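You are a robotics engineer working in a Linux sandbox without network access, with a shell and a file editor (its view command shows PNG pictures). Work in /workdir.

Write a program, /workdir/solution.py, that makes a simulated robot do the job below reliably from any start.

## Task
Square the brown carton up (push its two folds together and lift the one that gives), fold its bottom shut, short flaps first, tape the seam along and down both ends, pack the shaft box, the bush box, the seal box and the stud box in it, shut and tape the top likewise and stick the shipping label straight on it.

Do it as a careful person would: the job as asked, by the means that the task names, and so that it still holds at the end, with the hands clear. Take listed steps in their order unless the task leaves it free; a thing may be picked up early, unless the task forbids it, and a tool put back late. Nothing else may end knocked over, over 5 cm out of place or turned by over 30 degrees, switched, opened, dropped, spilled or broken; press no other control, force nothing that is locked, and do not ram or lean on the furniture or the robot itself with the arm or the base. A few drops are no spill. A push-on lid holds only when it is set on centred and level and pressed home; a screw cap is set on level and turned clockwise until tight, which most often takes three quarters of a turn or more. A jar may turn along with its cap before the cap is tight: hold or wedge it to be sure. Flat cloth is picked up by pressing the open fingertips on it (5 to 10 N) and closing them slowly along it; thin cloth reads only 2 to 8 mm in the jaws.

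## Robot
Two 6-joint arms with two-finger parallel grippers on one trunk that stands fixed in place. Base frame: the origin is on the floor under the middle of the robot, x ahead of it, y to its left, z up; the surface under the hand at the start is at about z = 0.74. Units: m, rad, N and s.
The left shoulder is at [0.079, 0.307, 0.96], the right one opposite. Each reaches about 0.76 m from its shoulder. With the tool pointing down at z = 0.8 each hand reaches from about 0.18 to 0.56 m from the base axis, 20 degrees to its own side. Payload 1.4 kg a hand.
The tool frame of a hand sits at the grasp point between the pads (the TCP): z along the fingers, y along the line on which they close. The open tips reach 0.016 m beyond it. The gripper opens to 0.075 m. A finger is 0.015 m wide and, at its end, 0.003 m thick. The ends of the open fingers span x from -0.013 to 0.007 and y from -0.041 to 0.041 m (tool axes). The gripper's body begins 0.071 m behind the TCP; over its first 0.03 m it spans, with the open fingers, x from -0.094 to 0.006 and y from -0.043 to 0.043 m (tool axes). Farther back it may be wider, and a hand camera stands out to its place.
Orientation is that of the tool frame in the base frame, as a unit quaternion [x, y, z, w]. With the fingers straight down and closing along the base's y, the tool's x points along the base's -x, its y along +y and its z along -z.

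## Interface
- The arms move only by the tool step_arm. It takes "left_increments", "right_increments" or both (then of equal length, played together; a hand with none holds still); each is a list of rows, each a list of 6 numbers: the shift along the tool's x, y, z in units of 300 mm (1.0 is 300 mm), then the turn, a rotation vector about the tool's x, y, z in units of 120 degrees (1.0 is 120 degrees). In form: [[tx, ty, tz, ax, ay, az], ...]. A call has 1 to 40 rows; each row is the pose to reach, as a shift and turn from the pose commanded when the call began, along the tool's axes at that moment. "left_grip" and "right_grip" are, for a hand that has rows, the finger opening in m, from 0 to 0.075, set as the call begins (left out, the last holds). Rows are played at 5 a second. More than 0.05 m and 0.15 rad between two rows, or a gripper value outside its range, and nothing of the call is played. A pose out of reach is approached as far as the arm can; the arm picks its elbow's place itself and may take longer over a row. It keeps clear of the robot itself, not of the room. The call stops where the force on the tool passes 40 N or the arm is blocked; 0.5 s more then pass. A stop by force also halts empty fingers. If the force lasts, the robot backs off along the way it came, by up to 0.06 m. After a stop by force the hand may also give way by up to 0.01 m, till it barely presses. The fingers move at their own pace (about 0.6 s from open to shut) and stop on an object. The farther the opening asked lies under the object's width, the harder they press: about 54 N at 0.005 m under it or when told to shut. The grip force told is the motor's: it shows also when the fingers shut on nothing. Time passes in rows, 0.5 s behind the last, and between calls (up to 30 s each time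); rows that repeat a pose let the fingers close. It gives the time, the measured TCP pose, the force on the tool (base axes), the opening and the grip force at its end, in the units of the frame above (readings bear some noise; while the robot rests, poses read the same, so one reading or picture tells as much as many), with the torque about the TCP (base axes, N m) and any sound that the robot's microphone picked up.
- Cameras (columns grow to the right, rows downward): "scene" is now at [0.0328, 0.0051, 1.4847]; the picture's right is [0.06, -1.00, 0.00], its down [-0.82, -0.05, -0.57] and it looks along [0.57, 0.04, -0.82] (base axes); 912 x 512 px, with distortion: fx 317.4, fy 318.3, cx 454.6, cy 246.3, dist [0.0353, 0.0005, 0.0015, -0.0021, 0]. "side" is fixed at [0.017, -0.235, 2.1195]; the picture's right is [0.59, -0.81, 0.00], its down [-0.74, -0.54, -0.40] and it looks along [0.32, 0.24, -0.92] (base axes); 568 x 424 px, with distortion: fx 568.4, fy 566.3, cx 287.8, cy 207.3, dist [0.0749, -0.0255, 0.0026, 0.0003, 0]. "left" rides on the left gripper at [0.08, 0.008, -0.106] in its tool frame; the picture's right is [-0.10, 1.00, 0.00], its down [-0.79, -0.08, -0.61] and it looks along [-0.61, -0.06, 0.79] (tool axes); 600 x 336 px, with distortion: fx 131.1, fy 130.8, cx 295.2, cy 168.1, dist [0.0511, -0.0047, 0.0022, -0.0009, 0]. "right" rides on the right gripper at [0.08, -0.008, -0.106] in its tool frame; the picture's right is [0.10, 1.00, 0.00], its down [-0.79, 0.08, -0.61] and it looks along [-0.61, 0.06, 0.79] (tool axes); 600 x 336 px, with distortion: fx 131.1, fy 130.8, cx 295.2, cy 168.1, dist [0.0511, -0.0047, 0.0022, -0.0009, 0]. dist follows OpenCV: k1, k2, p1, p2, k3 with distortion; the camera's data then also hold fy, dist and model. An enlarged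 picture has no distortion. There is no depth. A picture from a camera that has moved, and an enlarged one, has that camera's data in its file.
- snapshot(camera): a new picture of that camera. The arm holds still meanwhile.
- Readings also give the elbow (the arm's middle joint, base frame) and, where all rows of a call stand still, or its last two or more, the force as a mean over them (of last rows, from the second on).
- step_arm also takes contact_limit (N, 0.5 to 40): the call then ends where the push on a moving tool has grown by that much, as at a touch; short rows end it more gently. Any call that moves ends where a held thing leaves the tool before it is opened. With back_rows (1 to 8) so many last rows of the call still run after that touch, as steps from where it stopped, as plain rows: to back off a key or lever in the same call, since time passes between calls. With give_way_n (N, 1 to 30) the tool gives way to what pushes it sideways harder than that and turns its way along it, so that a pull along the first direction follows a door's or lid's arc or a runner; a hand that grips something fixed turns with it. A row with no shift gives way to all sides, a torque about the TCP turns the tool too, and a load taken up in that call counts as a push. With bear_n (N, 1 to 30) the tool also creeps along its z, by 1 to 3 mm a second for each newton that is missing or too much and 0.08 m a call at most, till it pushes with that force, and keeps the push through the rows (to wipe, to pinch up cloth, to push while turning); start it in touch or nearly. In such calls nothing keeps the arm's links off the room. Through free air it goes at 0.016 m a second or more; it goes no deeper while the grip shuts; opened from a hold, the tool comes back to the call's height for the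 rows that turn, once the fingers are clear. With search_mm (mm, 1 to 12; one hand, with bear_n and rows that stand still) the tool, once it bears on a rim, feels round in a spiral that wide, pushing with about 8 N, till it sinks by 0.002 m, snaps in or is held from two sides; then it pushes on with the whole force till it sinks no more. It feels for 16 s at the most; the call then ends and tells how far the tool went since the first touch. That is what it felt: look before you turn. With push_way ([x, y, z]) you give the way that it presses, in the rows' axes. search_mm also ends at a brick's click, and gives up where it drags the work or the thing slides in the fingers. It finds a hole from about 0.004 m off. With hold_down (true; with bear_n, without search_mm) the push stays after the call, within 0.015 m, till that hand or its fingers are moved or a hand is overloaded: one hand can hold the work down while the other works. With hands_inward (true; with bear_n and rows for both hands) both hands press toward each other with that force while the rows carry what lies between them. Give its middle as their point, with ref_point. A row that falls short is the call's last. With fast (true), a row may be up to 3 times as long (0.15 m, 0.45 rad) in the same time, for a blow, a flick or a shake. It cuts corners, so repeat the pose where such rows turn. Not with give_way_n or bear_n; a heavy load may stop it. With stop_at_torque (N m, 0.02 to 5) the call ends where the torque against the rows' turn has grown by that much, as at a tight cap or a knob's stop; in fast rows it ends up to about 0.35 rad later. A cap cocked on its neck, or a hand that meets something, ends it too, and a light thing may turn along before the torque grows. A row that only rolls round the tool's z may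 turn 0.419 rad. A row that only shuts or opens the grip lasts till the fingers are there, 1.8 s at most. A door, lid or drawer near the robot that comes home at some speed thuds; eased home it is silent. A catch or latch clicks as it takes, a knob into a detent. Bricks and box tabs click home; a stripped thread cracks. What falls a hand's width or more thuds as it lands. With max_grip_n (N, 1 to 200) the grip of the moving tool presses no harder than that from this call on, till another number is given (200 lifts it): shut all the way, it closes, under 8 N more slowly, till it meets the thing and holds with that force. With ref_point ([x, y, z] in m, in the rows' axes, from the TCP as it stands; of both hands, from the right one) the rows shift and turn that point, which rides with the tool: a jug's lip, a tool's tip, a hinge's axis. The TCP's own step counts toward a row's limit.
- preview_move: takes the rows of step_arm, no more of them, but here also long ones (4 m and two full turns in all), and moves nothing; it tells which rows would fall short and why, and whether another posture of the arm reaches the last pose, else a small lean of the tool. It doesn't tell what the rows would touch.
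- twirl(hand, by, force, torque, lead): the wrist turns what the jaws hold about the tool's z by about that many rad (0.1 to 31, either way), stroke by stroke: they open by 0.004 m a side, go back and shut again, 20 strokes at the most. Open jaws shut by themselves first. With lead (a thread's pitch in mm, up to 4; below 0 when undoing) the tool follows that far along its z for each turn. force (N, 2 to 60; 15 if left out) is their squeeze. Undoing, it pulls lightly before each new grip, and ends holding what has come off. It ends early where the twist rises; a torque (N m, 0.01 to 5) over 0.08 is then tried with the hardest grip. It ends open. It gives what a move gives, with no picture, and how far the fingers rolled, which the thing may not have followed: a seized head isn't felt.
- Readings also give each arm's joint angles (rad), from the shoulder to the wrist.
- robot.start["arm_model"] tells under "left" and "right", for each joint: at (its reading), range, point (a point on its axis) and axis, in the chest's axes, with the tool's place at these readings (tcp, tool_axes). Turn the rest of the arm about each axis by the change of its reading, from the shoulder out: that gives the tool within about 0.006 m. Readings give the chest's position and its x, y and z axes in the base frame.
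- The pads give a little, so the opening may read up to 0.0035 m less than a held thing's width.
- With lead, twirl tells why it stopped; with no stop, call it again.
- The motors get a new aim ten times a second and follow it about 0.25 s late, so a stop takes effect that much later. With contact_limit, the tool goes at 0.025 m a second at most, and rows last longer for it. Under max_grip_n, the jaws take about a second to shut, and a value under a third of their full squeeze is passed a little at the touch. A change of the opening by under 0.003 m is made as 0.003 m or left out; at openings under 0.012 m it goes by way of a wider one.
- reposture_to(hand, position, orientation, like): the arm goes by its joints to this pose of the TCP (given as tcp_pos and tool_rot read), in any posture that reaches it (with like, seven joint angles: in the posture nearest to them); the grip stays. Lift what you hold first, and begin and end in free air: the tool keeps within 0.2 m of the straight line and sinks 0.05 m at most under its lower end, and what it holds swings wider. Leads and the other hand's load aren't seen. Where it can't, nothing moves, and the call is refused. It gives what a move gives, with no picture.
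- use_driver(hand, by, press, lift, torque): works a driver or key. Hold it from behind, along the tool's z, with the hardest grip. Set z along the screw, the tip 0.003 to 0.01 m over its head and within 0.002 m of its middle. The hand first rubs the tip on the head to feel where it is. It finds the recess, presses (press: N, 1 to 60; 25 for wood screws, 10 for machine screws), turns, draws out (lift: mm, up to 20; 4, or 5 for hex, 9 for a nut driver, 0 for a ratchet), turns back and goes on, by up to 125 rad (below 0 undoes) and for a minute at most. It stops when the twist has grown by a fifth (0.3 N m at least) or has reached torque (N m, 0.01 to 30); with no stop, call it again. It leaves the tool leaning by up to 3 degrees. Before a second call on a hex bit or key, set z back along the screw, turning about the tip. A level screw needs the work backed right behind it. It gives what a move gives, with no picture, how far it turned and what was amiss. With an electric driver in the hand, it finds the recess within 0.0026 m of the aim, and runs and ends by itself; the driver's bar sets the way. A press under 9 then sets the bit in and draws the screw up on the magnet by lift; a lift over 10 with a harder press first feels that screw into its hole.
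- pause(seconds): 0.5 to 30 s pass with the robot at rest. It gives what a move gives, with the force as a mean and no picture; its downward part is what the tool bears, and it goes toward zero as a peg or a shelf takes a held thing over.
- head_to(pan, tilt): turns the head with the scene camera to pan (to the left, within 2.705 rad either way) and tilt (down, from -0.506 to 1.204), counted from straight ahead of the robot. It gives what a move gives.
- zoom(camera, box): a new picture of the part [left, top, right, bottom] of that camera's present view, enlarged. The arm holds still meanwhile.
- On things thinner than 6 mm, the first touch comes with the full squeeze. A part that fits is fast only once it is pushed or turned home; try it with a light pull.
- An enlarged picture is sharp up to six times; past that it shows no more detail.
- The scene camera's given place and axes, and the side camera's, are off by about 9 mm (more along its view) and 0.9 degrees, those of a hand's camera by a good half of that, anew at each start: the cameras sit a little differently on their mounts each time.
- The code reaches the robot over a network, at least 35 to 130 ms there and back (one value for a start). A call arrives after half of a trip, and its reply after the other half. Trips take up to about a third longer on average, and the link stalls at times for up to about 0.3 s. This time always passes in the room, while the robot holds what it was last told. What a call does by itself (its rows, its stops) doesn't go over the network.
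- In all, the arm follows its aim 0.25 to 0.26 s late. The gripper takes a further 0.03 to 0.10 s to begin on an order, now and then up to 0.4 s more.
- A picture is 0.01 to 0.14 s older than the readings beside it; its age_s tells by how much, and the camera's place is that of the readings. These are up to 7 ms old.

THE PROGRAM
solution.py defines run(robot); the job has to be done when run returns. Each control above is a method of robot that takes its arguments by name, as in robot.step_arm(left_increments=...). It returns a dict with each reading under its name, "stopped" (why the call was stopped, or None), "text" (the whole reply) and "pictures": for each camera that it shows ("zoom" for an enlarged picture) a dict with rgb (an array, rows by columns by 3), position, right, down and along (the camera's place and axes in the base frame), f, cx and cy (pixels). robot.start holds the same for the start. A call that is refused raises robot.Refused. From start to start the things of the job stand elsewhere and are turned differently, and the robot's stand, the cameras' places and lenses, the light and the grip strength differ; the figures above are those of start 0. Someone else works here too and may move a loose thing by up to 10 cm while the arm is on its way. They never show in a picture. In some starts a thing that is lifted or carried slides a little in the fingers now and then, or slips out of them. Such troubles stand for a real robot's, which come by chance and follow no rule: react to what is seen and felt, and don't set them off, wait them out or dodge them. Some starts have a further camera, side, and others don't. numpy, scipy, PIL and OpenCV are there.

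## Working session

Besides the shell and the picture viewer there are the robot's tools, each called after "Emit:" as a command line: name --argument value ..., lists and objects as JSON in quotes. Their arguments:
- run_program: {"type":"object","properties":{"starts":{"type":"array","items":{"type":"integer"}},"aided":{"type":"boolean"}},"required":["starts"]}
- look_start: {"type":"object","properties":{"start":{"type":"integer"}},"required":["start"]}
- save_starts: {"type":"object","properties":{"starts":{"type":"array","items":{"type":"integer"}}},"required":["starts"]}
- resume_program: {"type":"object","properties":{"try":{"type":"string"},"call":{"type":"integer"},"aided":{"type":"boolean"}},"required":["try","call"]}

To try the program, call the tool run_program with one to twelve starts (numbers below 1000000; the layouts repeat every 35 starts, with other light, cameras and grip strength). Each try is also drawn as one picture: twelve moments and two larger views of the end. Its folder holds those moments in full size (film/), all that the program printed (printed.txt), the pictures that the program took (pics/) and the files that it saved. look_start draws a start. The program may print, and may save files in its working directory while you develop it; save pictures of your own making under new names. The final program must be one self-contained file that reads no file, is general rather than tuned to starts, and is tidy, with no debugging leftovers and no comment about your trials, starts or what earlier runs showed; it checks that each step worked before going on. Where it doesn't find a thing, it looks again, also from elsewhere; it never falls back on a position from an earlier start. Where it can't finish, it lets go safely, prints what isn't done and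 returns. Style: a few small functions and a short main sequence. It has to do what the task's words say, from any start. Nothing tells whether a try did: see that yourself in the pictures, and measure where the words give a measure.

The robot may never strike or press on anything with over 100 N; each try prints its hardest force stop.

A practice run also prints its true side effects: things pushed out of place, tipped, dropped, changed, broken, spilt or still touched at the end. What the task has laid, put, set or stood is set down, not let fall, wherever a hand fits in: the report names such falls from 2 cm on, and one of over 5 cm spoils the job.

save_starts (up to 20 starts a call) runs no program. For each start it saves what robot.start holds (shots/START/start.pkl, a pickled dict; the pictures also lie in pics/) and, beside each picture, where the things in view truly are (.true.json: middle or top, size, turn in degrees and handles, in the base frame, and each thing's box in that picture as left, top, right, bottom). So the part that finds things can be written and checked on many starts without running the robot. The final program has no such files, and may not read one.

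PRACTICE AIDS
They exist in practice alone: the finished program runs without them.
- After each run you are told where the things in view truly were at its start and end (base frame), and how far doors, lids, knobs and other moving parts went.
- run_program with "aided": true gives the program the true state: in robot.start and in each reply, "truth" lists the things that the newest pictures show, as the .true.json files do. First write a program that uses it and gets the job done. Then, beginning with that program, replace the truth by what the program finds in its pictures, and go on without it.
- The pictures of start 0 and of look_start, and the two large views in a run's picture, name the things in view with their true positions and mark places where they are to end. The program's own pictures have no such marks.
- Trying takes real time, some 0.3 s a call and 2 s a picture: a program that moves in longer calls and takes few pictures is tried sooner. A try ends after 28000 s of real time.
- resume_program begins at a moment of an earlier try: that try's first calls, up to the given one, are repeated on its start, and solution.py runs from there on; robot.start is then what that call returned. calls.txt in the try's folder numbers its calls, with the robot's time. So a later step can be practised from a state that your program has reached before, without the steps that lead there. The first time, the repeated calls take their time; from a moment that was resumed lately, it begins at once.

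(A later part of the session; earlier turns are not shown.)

```bash
cd /workdir && wc -l src/*.py dev/*.py build.py && cat src/a_kin.py src/b_rig.py src/c_things.py
```

```text
   290 src/a_kin.py
   183 src/b_rig.py
    55 src/c_things.py
   601 src/d_see.py
  1122 src/e_job.py
   137 dev/aid.py
   129 dev/aid_old.py
    16 dev/cases.py
    21 dev/col.py
    49 dev/debug.py
   123 dev/dry.py
   146 dev/dv.py
     6 dev/ed.py
    45 dev/ev.py
    86 dev/ex.py
    69 dev/kin.py
    13 dev/lib.py
    31 dev/ov.py
    30 dev/plan.py
    22 dev/tapes.py
    18 dev/tops.py
    55 dev/vl.py
    12 dev/x_crack.py
    14 dev/x_data.py
    12 dev/x_fetch.py
    22 dev/x_fric.py
     5 dev/x_label.py
    13 dev/x_probe.py
    10 dev/x_t.py
    16 build.py
  3351 total
"""Squares a flat carton, tapes its bottom, packs four boxes, tapes its top and labels it."""
import re
from collections import namedtuple
from itertools import islice

import cv2
import numpy as np
from scipy import ndimage
from scipy.optimize import least_squares
from scipy.spatial.transform import Rotation

# ---------------------------------------------------------------- geometry

X, Y, Z = np.eye(3)
TABLE = 0.74
HANDS = ('left', 'right')
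SIGN = {'left': 1, 'right': -1}


class Trouble(Exception):
    """A step did not work."""


class Slipped(Trouble):
    """A thing has left the jaws."""

    def __init__(self, name):
        super().__init__(f'the {name} slipped from the fingers')
        self.name = name


def unit(v):
    return np.asarray(v, float) / np.linalg.norm(v)


def turn(axis, degrees):
    return Rotation.from_rotvec(np.radians(degrees) * unit(axis)).as_matrix()


def pose(p=(0, 0, 0), R=np.eye(3)):
    T = np.eye(4)
    T[:3, :3], T[:3, 3] = R, p
    return T


def flat(x, y, yaw, z=TABLE):
    return pose([x, y, z], turn(Z, yaw))


def yaw_of(T):
    return np.degrees(np.arctan2(T[1, 0], T[0, 0]))


def wrap(degrees, period=360):
    return (degrees + period / 2) % period - period / 2


def put(T, points):
    return np.asarray(points, float) @ T[:3, :3].T + T[:3, 3]


def moved(T, shift):
    return pose(T[:3, 3] + shift, T[:3, :3])


def backed(T, distance):
    return moved(T, -distance * T[:3, 2])


def axes(z, x):
    z = unit(z)
    x = unit(x - np.dot(x, z) * z)
    return np.column_stack([x, np.cross(z, x), z])


def aim(azimuth, lean=0, side=0, roll=0):
    """Tool pointing down, then leant toward the azimuth, with the camera on the other side, and toward its left."""
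    return turn(Z, azimuth) @ turn(X, side) @ turn(Y, -lean) @ axes(-Z, -X) @ turn(Z, roll)


def tip(p, R):
    """Tool pose with the fingertips at p."""
    return pose(np.asarray(p, float) - 0.016 * R[:, 2], R)


def tip_of(T):
    return put(T, 0.016 * Z)


def gap(A, B):
    return np.linalg.norm(A[:3, 3] - B[:3, 3]), Rotation.from_matrix(A[:3, :3].T @ B[:3, :3]).magnitude()


def near(A, B, distance, degrees):
    return gap(A, B)[0] < distance and gap(A, B)[1] < np.radians(degrees)


def between(A, B, s):
    step = Rotation.from_matrix(A[:3, :3].T @ B[:3, :3]).as_rotvec()
    return pose(A[:3, 3] + s * (B[:3, 3] - A[:3, 3]), A[:3, :3] @ Rotation.from_rotvec(s * step).as_matrix())


# ---------------------------------------------------------------- the arms

LOW = np.array([-1.9, -1.536, 0.44, -1.536, -1.536, -2.059])
HIGH = np.array([1.9, 2.059, 3.054, 1.536, 1.536, 2.059])
STIFFNESS = np.array([80., 80, 80, 10, 10, 10])
UPPER, FORE, CRANK, WRIST, PALM = 0.264, 0.2522, 0.2402, 0.0739, np.array([0.044, 0, 0.1664])


def shoulder(hand):
    return np.array([0.06, 0.3 * SIGN[hand], 0.96])


def joints(hand, T):
    """Joint angles for a tool pose; out of reach, those of the stretched arm."""
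    p = put(T, -PALM) - shoulder(hand)
    yaw = np.arctan2(p[1], p[0])
    x, _, z = (turn(Z, -np.degrees(yaw)) @ T[:3, :3]).T
    pitch = (np.arctan2(z[0], z[2]) + 0.5) % (2 * np.pi) - 0.5
    r, h = np.hypot(p[0], p[1]) - 0.02 - WRIST * np.sin(pitch), p[2] - WRIST * np.cos(pitch)
    c = np.clip((r * r + h * h - UPPER ** 2 - FORE ** 2) / (2 * UPPER * FORE), -1, 1)
    lift = np.arctan2(r, h) - np.arctan2(FORE * np.sqrt(1 - c * c), UPPER + FORE * c)
    elbow = np.arccos(c) + CRANK
    x0 = np.array([np.cos(pitch), 0, -np.sin(pitch)])
    roll = np.arctan2(np.cross(x0, x) @ z, x0 @ x)
    return np.array([yaw, lift, elbow, pitch - lift - elbow, np.arcsin(np.clip(z[1], -1, 1)), roll])


def margin(hand, poses):
    """Least distance of the joints from their limits over these poses."""
    q = np.array([joints(hand, T) for T in np.reshape(poses, (-1, 4, 4))])
    return min((q - LOW).min(), (HIGH - q).min())


def chain(hand, q):
    """Shoulder, elbow, both wrist points and the wrist's motor, and the tool pose, for rows of joint angles."""
    yaw, lift, elbow, pitch, swing, roll = np.atleast_2d(q).T
    out = np.column_stack([np.cos(yaw), np.sin(yaw), 0 * yaw])
    points = [shoulder(hand) + 0.02 * out]
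    for length, a in ((UPPER, lift), (FORE, lift + elbow - CRANK), (WRIST, lift + elbow + pitch),
                      (0.056, lift + elbow + pitch - np.pi / 2)):
        points.append(points[-1] + length * (np.sin(a)[:, None] * out + np.cos(a)[:, None] * Z))
    R = (Rotation.from_euler('ZYX', np.column_stack([yaw, lift + elbow + pitch, -swing]))
         * Rotation.from_rotvec(roll[:, None] * Z)).as_matrix()
    T = np.tile(np.eye(4), (len(yaw), 1, 1))
    T[:, :3, :3], T[:, :3, 3] = R, points[3] + R @ PALM
    return np.stack(points, 1), T


def tool(hand, q):
    return chain(hand, q)[1][0]


def within(hand, T):
    """The pose T or, where a joint would pass its limit, the nearest one that has the fingertips in the same place."""
    def miss(q):
        S = tool(hand, q)
        return np.r_[30 * (tip_of(S) - tip_of(T)), Rotation.from_matrix(S[:3, :3].T @ T[:3, :3]).as_rotvec()]

    if margin(hand, T) > 0.015:
        return T
    return tool(hand, least_squares(miss, np.clip(joints(hand, T), LOW + 0.03, HIGH - 0.03), bounds=(LOW + 0.02, HIGH - 0.02), max_nfev=20).x)


def jacobian(hand, q, point):
    T = chain(hand, np.vstack([q, q + 1e-5 * np.eye(6)]))[1]
    places = (T @ np.linalg.inv(T[0]) @ np.r_[point, 1])[:, :3]
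    return (places[1:] - places[0]).T / 1e-5


def lead_for(hand, T, force, point=None):
    """How far the commands of the soft joints must lead for the hand to push with this force."""
    return jacobian(hand, joints(hand, T), tip_of(T) if point is None else point).T @ force / STIFFNESS


def force_of(hand, T, lead, point=None):
    weight = np.array([1, 1, 1, 3, 3, 3.])
    J = jacobian(hand, joints(hand, T), tip_of(T) if point is None else point)
    return np.linalg.lstsq(J.T * weight[:, None], STIFFNESS * lead * weight, rcond=None)[0]


def leading(hand, T, lead):
    """The command that is ahead of T by this lead, but not so far that the arm counts as blocked."""
    q = joints(hand, T)
    return tool(hand, np.clip(q + lead * min(1, 0.115 / (gap(tool(hand, q + lead), T)[0] + 1e-9)), LOW + 0.02, HIGH - 0.02))


def pushing(hand, T, force):
    """The command under which the hand stands at T and pushes with this force."""
    T = within(hand, T)
    return leading(hand, T, lead_for(hand, T, force))


# ---------------------------------------------------------------- keeping clear

def rod(a, b, radius, count):
    """Balls (x, y, z, radius) in a row."""
    return np.c_[np.linspace(a, b, count), np.full(count, radius)]


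def hand_balls(opening):
    balls = [rod([x, -0.027, -0.084], [x, 0.027, -0.084], 0.017, 3) for x in (-0.01, -0.044, -0.078)]
    balls += [rod([-0.044, 0, -0.12], [-0.044, 0, -0.15], 0.032, 2), rod([0.01, 0, -0.128], [0.06, 0, -0.125], 0.009, 4),
              rod([0.09, 0, -0.123], [0.09, 0, -0.123], 0.02, 1)]
    for side in (1, -1):
        near, far = side * (opening / 2 + 0.002), side * (opening / 2 + 0.011)
        balls += [rod([0, near, 0.011], [-0.002, far, -0.06], 0.005, 6),
                  rod([-0.004, near, 0.011], [-0.079, far, -0.063], 0.005, 7)]
    return np.vstack(balls)


def arm_balls(hand, q, riding):
    """Balls of the arm and of all that rides with its tool, for rows of joint angles."""
    points, T = chain(hand, q)
    parts = []
    for link, radius, shares in ((0, 0.045, (0.4, 0.6, 0.8, 1)), (1, 0.04, (0.15, 0.3, 0.45, 0.6, 0.75, 0.9)), (2, 0.038, (0, 0.5, 1)),
                                 (3, 0.033, (1,))):
        for s in shares:
            parts.append(np.c_[points[:, link] + s * (points[:, link + 1] - points[:, link]), np.full(len(T), radius)])
    carried = np.einsum('nij,bj->nbi', T[:, :3, :3], riding[:, :3]) + T[:, None, :3, 3]
    radii = np.broadcast_to(riding[:, 3:], carried.shape[:2] + (1,))
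    return np.concatenate([np.stack(parts, 1), np.concatenate([carried, radii], 2)], 1)


def block(T, low, high):
    """An obstacle that spans from low to high in the frame T."""
    return T @ pose(np.add(low, high) / 2), np.subtract(high, low) / 2


def clearance(balls, blocks, others=None):
    """Least free distance of each row of balls."""
    least = np.full(len(balls), 1.0)
    for T, half in blocks:
        d = np.abs((balls[..., :3] - T[:3, 3]) @ T[:3, :3]) - half
        d = np.linalg.norm(np.maximum(d, 0), axis=-1) + np.minimum(d.max(-1), 0) - balls[..., 3]
        least = np.minimum(least, d.min(1))
    if others is not None:
        a, b = balls[..., :3], others[:, :3]
        d = np.sqrt(np.abs((a * a).sum(-1)[..., None] + (b * b).sum(-1) - 2 * a @ b.T))
        least = np.minimum(least, (d - balls[..., 3:] - others[:, 3]).min((1, 2)))
    return least


BODY = [block(pose(), [-0.07, -0.41, 0.8], [0.175, 0.41, 0.89]), block(pose(), [-0.07, -0.04, 0.8], [0.01, 0.04, 1.5])]
LEVER = np.array([0.45, 0.45, 0.35, 0.25, 0.2, 0.12])


def route(start, goal, clear):
    """Joint angles to pass from start to goal; clear tells the free distance for rows of them."""
    ends = np.array([start, goal])
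    at_ends, room = clear(ends) - 0.002, 0.03

    def length(a, b):
        return np.linalg.norm((a - b) * LEVER, axis=-1)

    def free(a, b):
        q = np.linspace(a, b, int(length(a, b) / 0.012) + 2)
        return (clear(q) >= np.minimum(room, (at_ends + 0.1 * length(q[:, None], ends)).min(1))).all()

    if free(start, goal):
        return [goal]
    chance = np.random.default_rng(0)
    trees = [[[start]], [[goal]]]
    for n in range(4000):
        room = 0.03 - 0.006 * (n // 900)
        mine, other = trees[n % 2], trees[1 - n % 2]
        spread = chance.choice([0.03, 0.07, 0.15])
        q = np.clip(chance.choice(ends + np.outer([1, -1], goal - start) * chance.random() ** 2 / 2)
                    + chance.normal(0, spread, 6) / LEVER / 1.5, LOW + 0.08, HIGH - 0.08)
        branch = min(mine, key=lambda b: length(b[-1], q))
        if not free(branch[-1], q):
            continue
        mine.append(branch + [q])
        facing = min(other, key=lambda b: length(b[-1], q))
        if free(q, facing[-1]):
            return shortened((mine[-1] + facing[::-1])[::1 - 2 * (n % 2)], free)[1:]
    log('no way', start, goal, at_ends)
    raise Trouble('the arm found no free way')


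def shortened(path, free):
    for _ in range(3):
        path = [path[0]] + [q for a, b in zip(path, path[1:]) for q in np.linspace(a, b, 4)[1:]]
        kept, i = [path[0]], 0
        while i < len(path) - 1:
            i = next((k for k in range(len(path) - 1, i + 1, -1) if free(path[i], path[k])), i + 1)
            kept.append(path[i])
        path = kept[::-1]
    return path[::-1]


# ---------------------------------------------------------------- moving

NOTHING = np.zeros((0, 4))


def increments(steps):
    return np.c_[steps[:, :3, 3] / 0.3, Rotation.from_matrix(steps[:, :3, :3]).as_rotvec() / np.radians(120)].tolist()


class Rig:
    """The robot, with what it was last told and what is known of the room."""

    def __init__(self, robot):
        self.robot, self.now = robot, dict(robot.start)
        self.told = {hand: self.at(hand) for hand in HANDS}
        self.lead = {hand: np.zeros(6) for hand in HANDS}
        self.load = {hand: NOTHING for hand in HANDS}
        self.blocks, self.places, self.holds, self.grasps, self.missed, self.heard = {}, {}, {}, {}, {}, ''
        self.mount, self.grey, self.head, self.adrift = np.eye(4), np.zeros(3), None, set(HANDS)

    def call(self, name, **arguments):
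        reply = getattr(self.robot, name)(**arguments)
        self.now.update(reply)
        self.heard += str(reply.get('heard') or '')
        return reply

    def at(self, hand):
        return pose(self.now[hand + '_tcp_pos'], Rotation.from_quat(self.now[hand + '_tool_rot']).as_matrix())

    def opening(self, hand):
        return self.now[hand + '_opening']

    def force(self, hand, point=None):
        """The hand's push, reckoned from how far it lags behind its command."""
        return force_of(hand, self.at(hand), joints(hand, self.told[hand]) - joints(hand, self.at(hand)), point)

    def play(self, rows, grip=None, **options):
        """Runs the hands through their rows of poses; False if they were stopped."""
        count = max(map(len, rows.values()))
        for first in range(0, count, 40):
            arguments = dict(options)
            for hand, poses in rows.items():
                poses = (poses + poses[-1:] * count)[first:min(count, first + 40)]
                arguments[hand + '_increments'] = increments(np.linalg.inv(self.told[hand]) @ np.array(poses))
                if first == 0 and hand in (grip or {}):
                    arguments[hand + '_grip'] = float(grip[hand])
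                self.told[hand] = poses[-1]
            reply = self.call('step_arm', **arguments)
            stopped = reply['stopped'] or any('out of reach' in key for key in reply)
            if stopped:
                self.told.update({hand: self.at(hand) for hand in rows})
                self.adrift = set(HANDS)
            self.check_holds()
            if stopped:
                row = re.search(r'row (\d+)', reply['stopped'] or '')
                done = first + int(row[1]) - 1 if row else count - 1
                self.rest = reply['stopped'] and {hand: (poses + poses[-1:] * count)[done:count] for hand, poses in rows.items()}
                return False
        return True

    def check_holds(self):
        for hand in self.holds:
            if self.opening(hand) < 0.012:
                self.load[hand] = NOTHING
                raise Slipped(self.holds.pop(hand))

    def insist(self, goals, step, grip=None):
        """A move that goes on where a stop has cut it short, as card that slips along the fingers does."""
        return self.move(goals, step, grip) or any(self.rest and self.move(self.rest, 1.5 * step) for _ in range(3))

    def move(self, goals, step=0.025, grip=None, wait=0, **options):
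        """Straight moves through the poses that goals gives for each hand, the hands in step."""
        goals = {hand: [self.told[hand]] + [within(hand, T) for T in np.reshape(poses, (-1, 4, 4))] for hand, poses in goals.items()}
        rows = {hand: [] for hand in goals}
        for legs in zip(*(zip(poses, poses[1:]) for poses in goals.values())):
            count = int(max(max(d / step, a / min(0.12, 6 * step)) for d, a in (gap(*leg) for leg in legs))) + 1
            for hand, leg in zip(goals, legs):
                rows[hand] += [between(*leg, (i + 1) / count) for i in range(count)]
        return self.play({hand: poses + poses[-1:] * wait for hand, poses in rows.items()}, grip, **options)

    def shift(self, step=0.02, **shifts):
        """Moves hands from where they truly are, which ends any push."""
        for hand in shifts:
            self.lead[hand] = np.zeros(6)
        self.move({hand: [self.at(hand), moved(self.at(hand), shift)] for hand, shift in shifts.items()}, step)

    def grip(self, hand, opening, force=200):
        self.play({hand: [self.told[hand]] * (3 if force == 200 else 7)}, {hand: opening}, max_grip_n=force)
        return self.opening(hand)

    def level(self, hand, T):
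        """The pose T at the height of what the hand bears on."""
        return moved(T, np.clip(tip_of(self.at(hand))[2] - tip_of(T)[2], -0.02, 0.02) * Z)

    def track(self, goals, cap=8, tries=1, step=0.02, grip=None, push=None):
        """Goes through the poses with the commands leading by the push and by the arms' lag, up to cap newtons more."""
        for poses in zip(*(np.reshape(poses, (-1, 4, 4)) for poses in goals.values())):
            aims = {hand: within(hand, T) for hand, T in zip(goals, poses)}
            for _ in range(tries):
                self.move({hand: leading(hand, T, self.lead[hand] + lead_for(hand, T, (push or {}).get(hand, 0 * Z))) for hand, T in aims.items()}, step, grip)
                for hand, T in aims.items():
                    lead = self.lead[hand] + joints(hand, T) - joints(hand, self.at(hand))
                    self.lead[hand] = lead * min(1, cap / (np.linalg.norm(force_of(hand, T, lead)) + 1e-9))
                if max(gap(self.at(hand), T)[0] for hand, T in aims.items()) < 0.003:
                    break

    def riding(self, hand, opening=None):
        return np.vstack([hand_balls(self.opening(hand) if opening is None else opening), self.load[hand]])

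    def obstacles(self, ignore=()):
        return BODY + [b for name, blocks in self.blocks.items() if name not in ignore for b in blocks]

    def rate(self, hand, poses, ignore=(), opening=0.0, load=NOTHING):
        """Least room to spare over these poses, in m; a tenth of a radian in a joint counts as 0.01."""
        q = np.array([joints(hand, T) for T in np.reshape(poses, (-1, 4, 4))])
        spare = 0.1 * min((q - LOW).min(), (HIGH - q).min())
        if spare < -0.012:
            return spare
        riding = np.vstack([hand_balls(opening), load])
        return min(spare, clearance(arm_balls(hand, q, riding), self.obstacles(ignore)).min())

    def anchor(self, hand):
        """Tells the hand where it is, since its command is not known exactly after a stop."""
        T = self.at(hand)
        try:
            self.call('reposture_to', hand=hand, position=T[:3, 3].tolist(), orientation=Rotation.from_matrix(T[:3, :3]).as_quat().tolist(),
                      like=list(self.now[hand + '_joint angles']))
        except self.robot.Refused as refusal:
            log('refused', refusal)
            return
        self.told[hand] = T
        self.adrift.discard(hand)

    def allows(self, hand, T):
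        """Whether the robot itself lets the hand come to this pose from ahead and above."""
        steps = np.linalg.inv(self.told[hand]) @ np.array([moved(T, [0.1, 0, 0.1]), moved(T, [0.04, 0, 0.04]), T])
        return "robot's body" not in self.robot.preview_move(**{hand + '_increments': increments(steps)})['text']

    def travel(self, hand, goal, opening=None, step=0.04):
        """Goes round everything to the goal."""
        if gap(within(hand, goal), goal)[1] > 0.35:
            raise Trouble('a place is out of reach')
        goal, other = within(hand, goal), HANDS[hand == 'left']
        others = arm_balls(other, joints(other, self.at(other)), self.riding(other))[0]
        riding, self.lead[hand] = np.vstack([self.riding(hand), self.riding(hand, opening)]), np.zeros(6)
        for extra in (0, 0.02, 0.04):
            if hand in self.adrift:
                self.anchor(hand)
            blocks = self.obstacles() + [(T, half + extra) for T, half in BODY]
            q, rows = joints(hand, self.told[hand]), []
            for via in route(q, joints(hand, goal), lambda q: clearance(arm_balls(hand, q, riding), blocks, others)):
                probe = chain(hand, np.linspace(q, via, 21))[1]
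                count = int(20 * max(max(d / step, a / 0.13) for d, a in map(gap, probe, probe[1:]))) + 1
                rows += list(chain(hand, np.linspace(q, via, count + 1)[1:])[1]) + [probe[-1]]
                q = via
            if self.play({hand: rows}, None if opening is None else {hand: opening}) or gap(self.at(hand), goal)[0] < 0.015:
                return
        raise Trouble('an arm was stopped on its way')

    def retire(self, *hands):
        """Takes the hands out of the camera's way; False if they were there already."""
        away = {hand: pose([0.2, 0.63 * SIGN[hand], 1.0], aim(55 * SIGN[hand], 8)) for hand in hands or HANDS}
        away = {hand: T for hand, T in away.items() if gap(self.at(hand), T)[0] > 0.03}
        for hand, T in away.items():
            self.travel(hand, T)
        return bool(away)

    def withdraw(self):
        """Lifts both hands off whatever they touch and takes them aside."""
        for hand in HANDS:
            if self.at(hand)[2, 3] < 0.98:
                self.shift(**{hand: 0.05 * Z})
        self.retire()


def best(options, score, least=0.002, what='room'):
    """The option with the highest score."""
    top, choice = max(((score(option), option) for option in options), key=lambda pair: pair[0], default=(-1, None))
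    if top < least:
        raise Trouble(f'there is no {what}')
    return choice


# ---------------------------------------------------------------- the things

# The carton's frame lies on the table under the middle of its walls, x across it and y along its seam.
LENGTH, WIDTH, DEPTH, FLAP = 0.122, 0.087, 0.0505, 0.086   # half sizes of the walls, and a flap's length
CREASE = {'bottom': FLAP + 2 * DEPTH, 'top': 2 * DEPTH + 0.002}   # height of the long creases with that end up
BOXES = {'shaft box': (0.096, 0.052, 0.05), 'bush box': (0.072, 0.046, 0.034),
         'seal box': (0.056, 0.05, 0.026), 'stud box': (0.084, 0.032, 0.028)}
SHAPES = {name: [([-a / 2, -b / 2, 0], [a / 2, b / 2, c])] for name, (a, b, c) in BOXES.items()}
SHAPES.update({
    'gun': [([-0.154, -0.03, 0.01], [-0.02, -0.004, 0.048]), ([-0.02, -0.05, 0], [0.096, 0.063, 0.058]),
            ([0.09, -0.064, 0], [0.154, -0.015, 0.058])],
    'feeder': [([-0.085, -0.062, 0], [0.062, 0.062, 0.077])],
    'tipped': [([-0.137, -0.125, 0], [0.137, 0.125, 0.178])]})
for end, height in CREASE.items():
    walls = ([-0.09, -0.125, 0], [0.09, 0.125, height + 0.003])
    SHAPES[end + ' shut'] = [walls]
    SHAPES[end + ' ajar'] = [(walls[0], [0.09, 0.125, height + 0.06])]
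    SHAPES[end + ' open'] = [([-0.09, -0.125, 0], [0.09, 0.125, height + FLAP])]

# The gun's frame lies under its middle as it rests on its side, x from the handle toward the roller.
ROLLER, HANDLE = np.array([0.141, -0.05, 0.029]), np.array([-0.05, -0.0168, 0.025])
GUN_BALLS = np.vstack([rod([-0.14, -0.0168, 0.029], [-0.03, -0.0168, 0.029], 0.018, 6),
                       rod([0.141, -0.05, 0.013], [0.141, -0.05, 0.045], 0.0125, 3),
                       rod([0.08, -0.03, 0.013], [0.125, -0.04, 0.013], 0.012, 3)]
                      + [rod([0.04 + 0.033 * np.cos(a), 0.0075 + 0.033 * np.sin(a), 0.024],
                             [0.04 + 0.033 * np.cos(a), 0.0075 + 0.033 * np.sin(a), 0.035], 0.024, 2)
                         for a in np.arange(8) * np.pi / 4])


def balls_of(name, T=np.eye(4)):
    """Balls that fill the gun or a box, whose frame is T."""
    if name == 'gun':
        balls = GUN_BALLS
    else:
        a, b, c = BOXES[name]
        balls = np.vstack([rod([0.012 - a / 2, y, z], [a / 2 - 0.012, y, z], 0.013, 4)
                           for y in (0.012 - b / 2, b / 2 - 0.012) for z in (0.013, c - 0.012)])
    return np.c_[put(T, balls[:, :3]), balls[:, 3]]


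def note(rig, name, T, shape=None):
    """Keeps where a thing is, for the arms to go round it."""
    rig.places[name] = T
    rig.blocks[name] = [block(T, *corners) for corners in SHAPES[shape or name]]
    return T


def note_tube(rig, C, shear):
    """Keeps where the carton lies on its long wall, opened by this angle."""
    reach = 2 * WIDTH * turn(X, -shear) @ -Y
    rig.places['carton'] = C
    rig.blocks['carton'] = [block(C, [-0.137, min(0, reach[1]) - LENGTH, 0], [0.137, max(0, reach[1]) + LENGTH, max(0.014, reach[2] + 0.005)])]
    return C, shear
```

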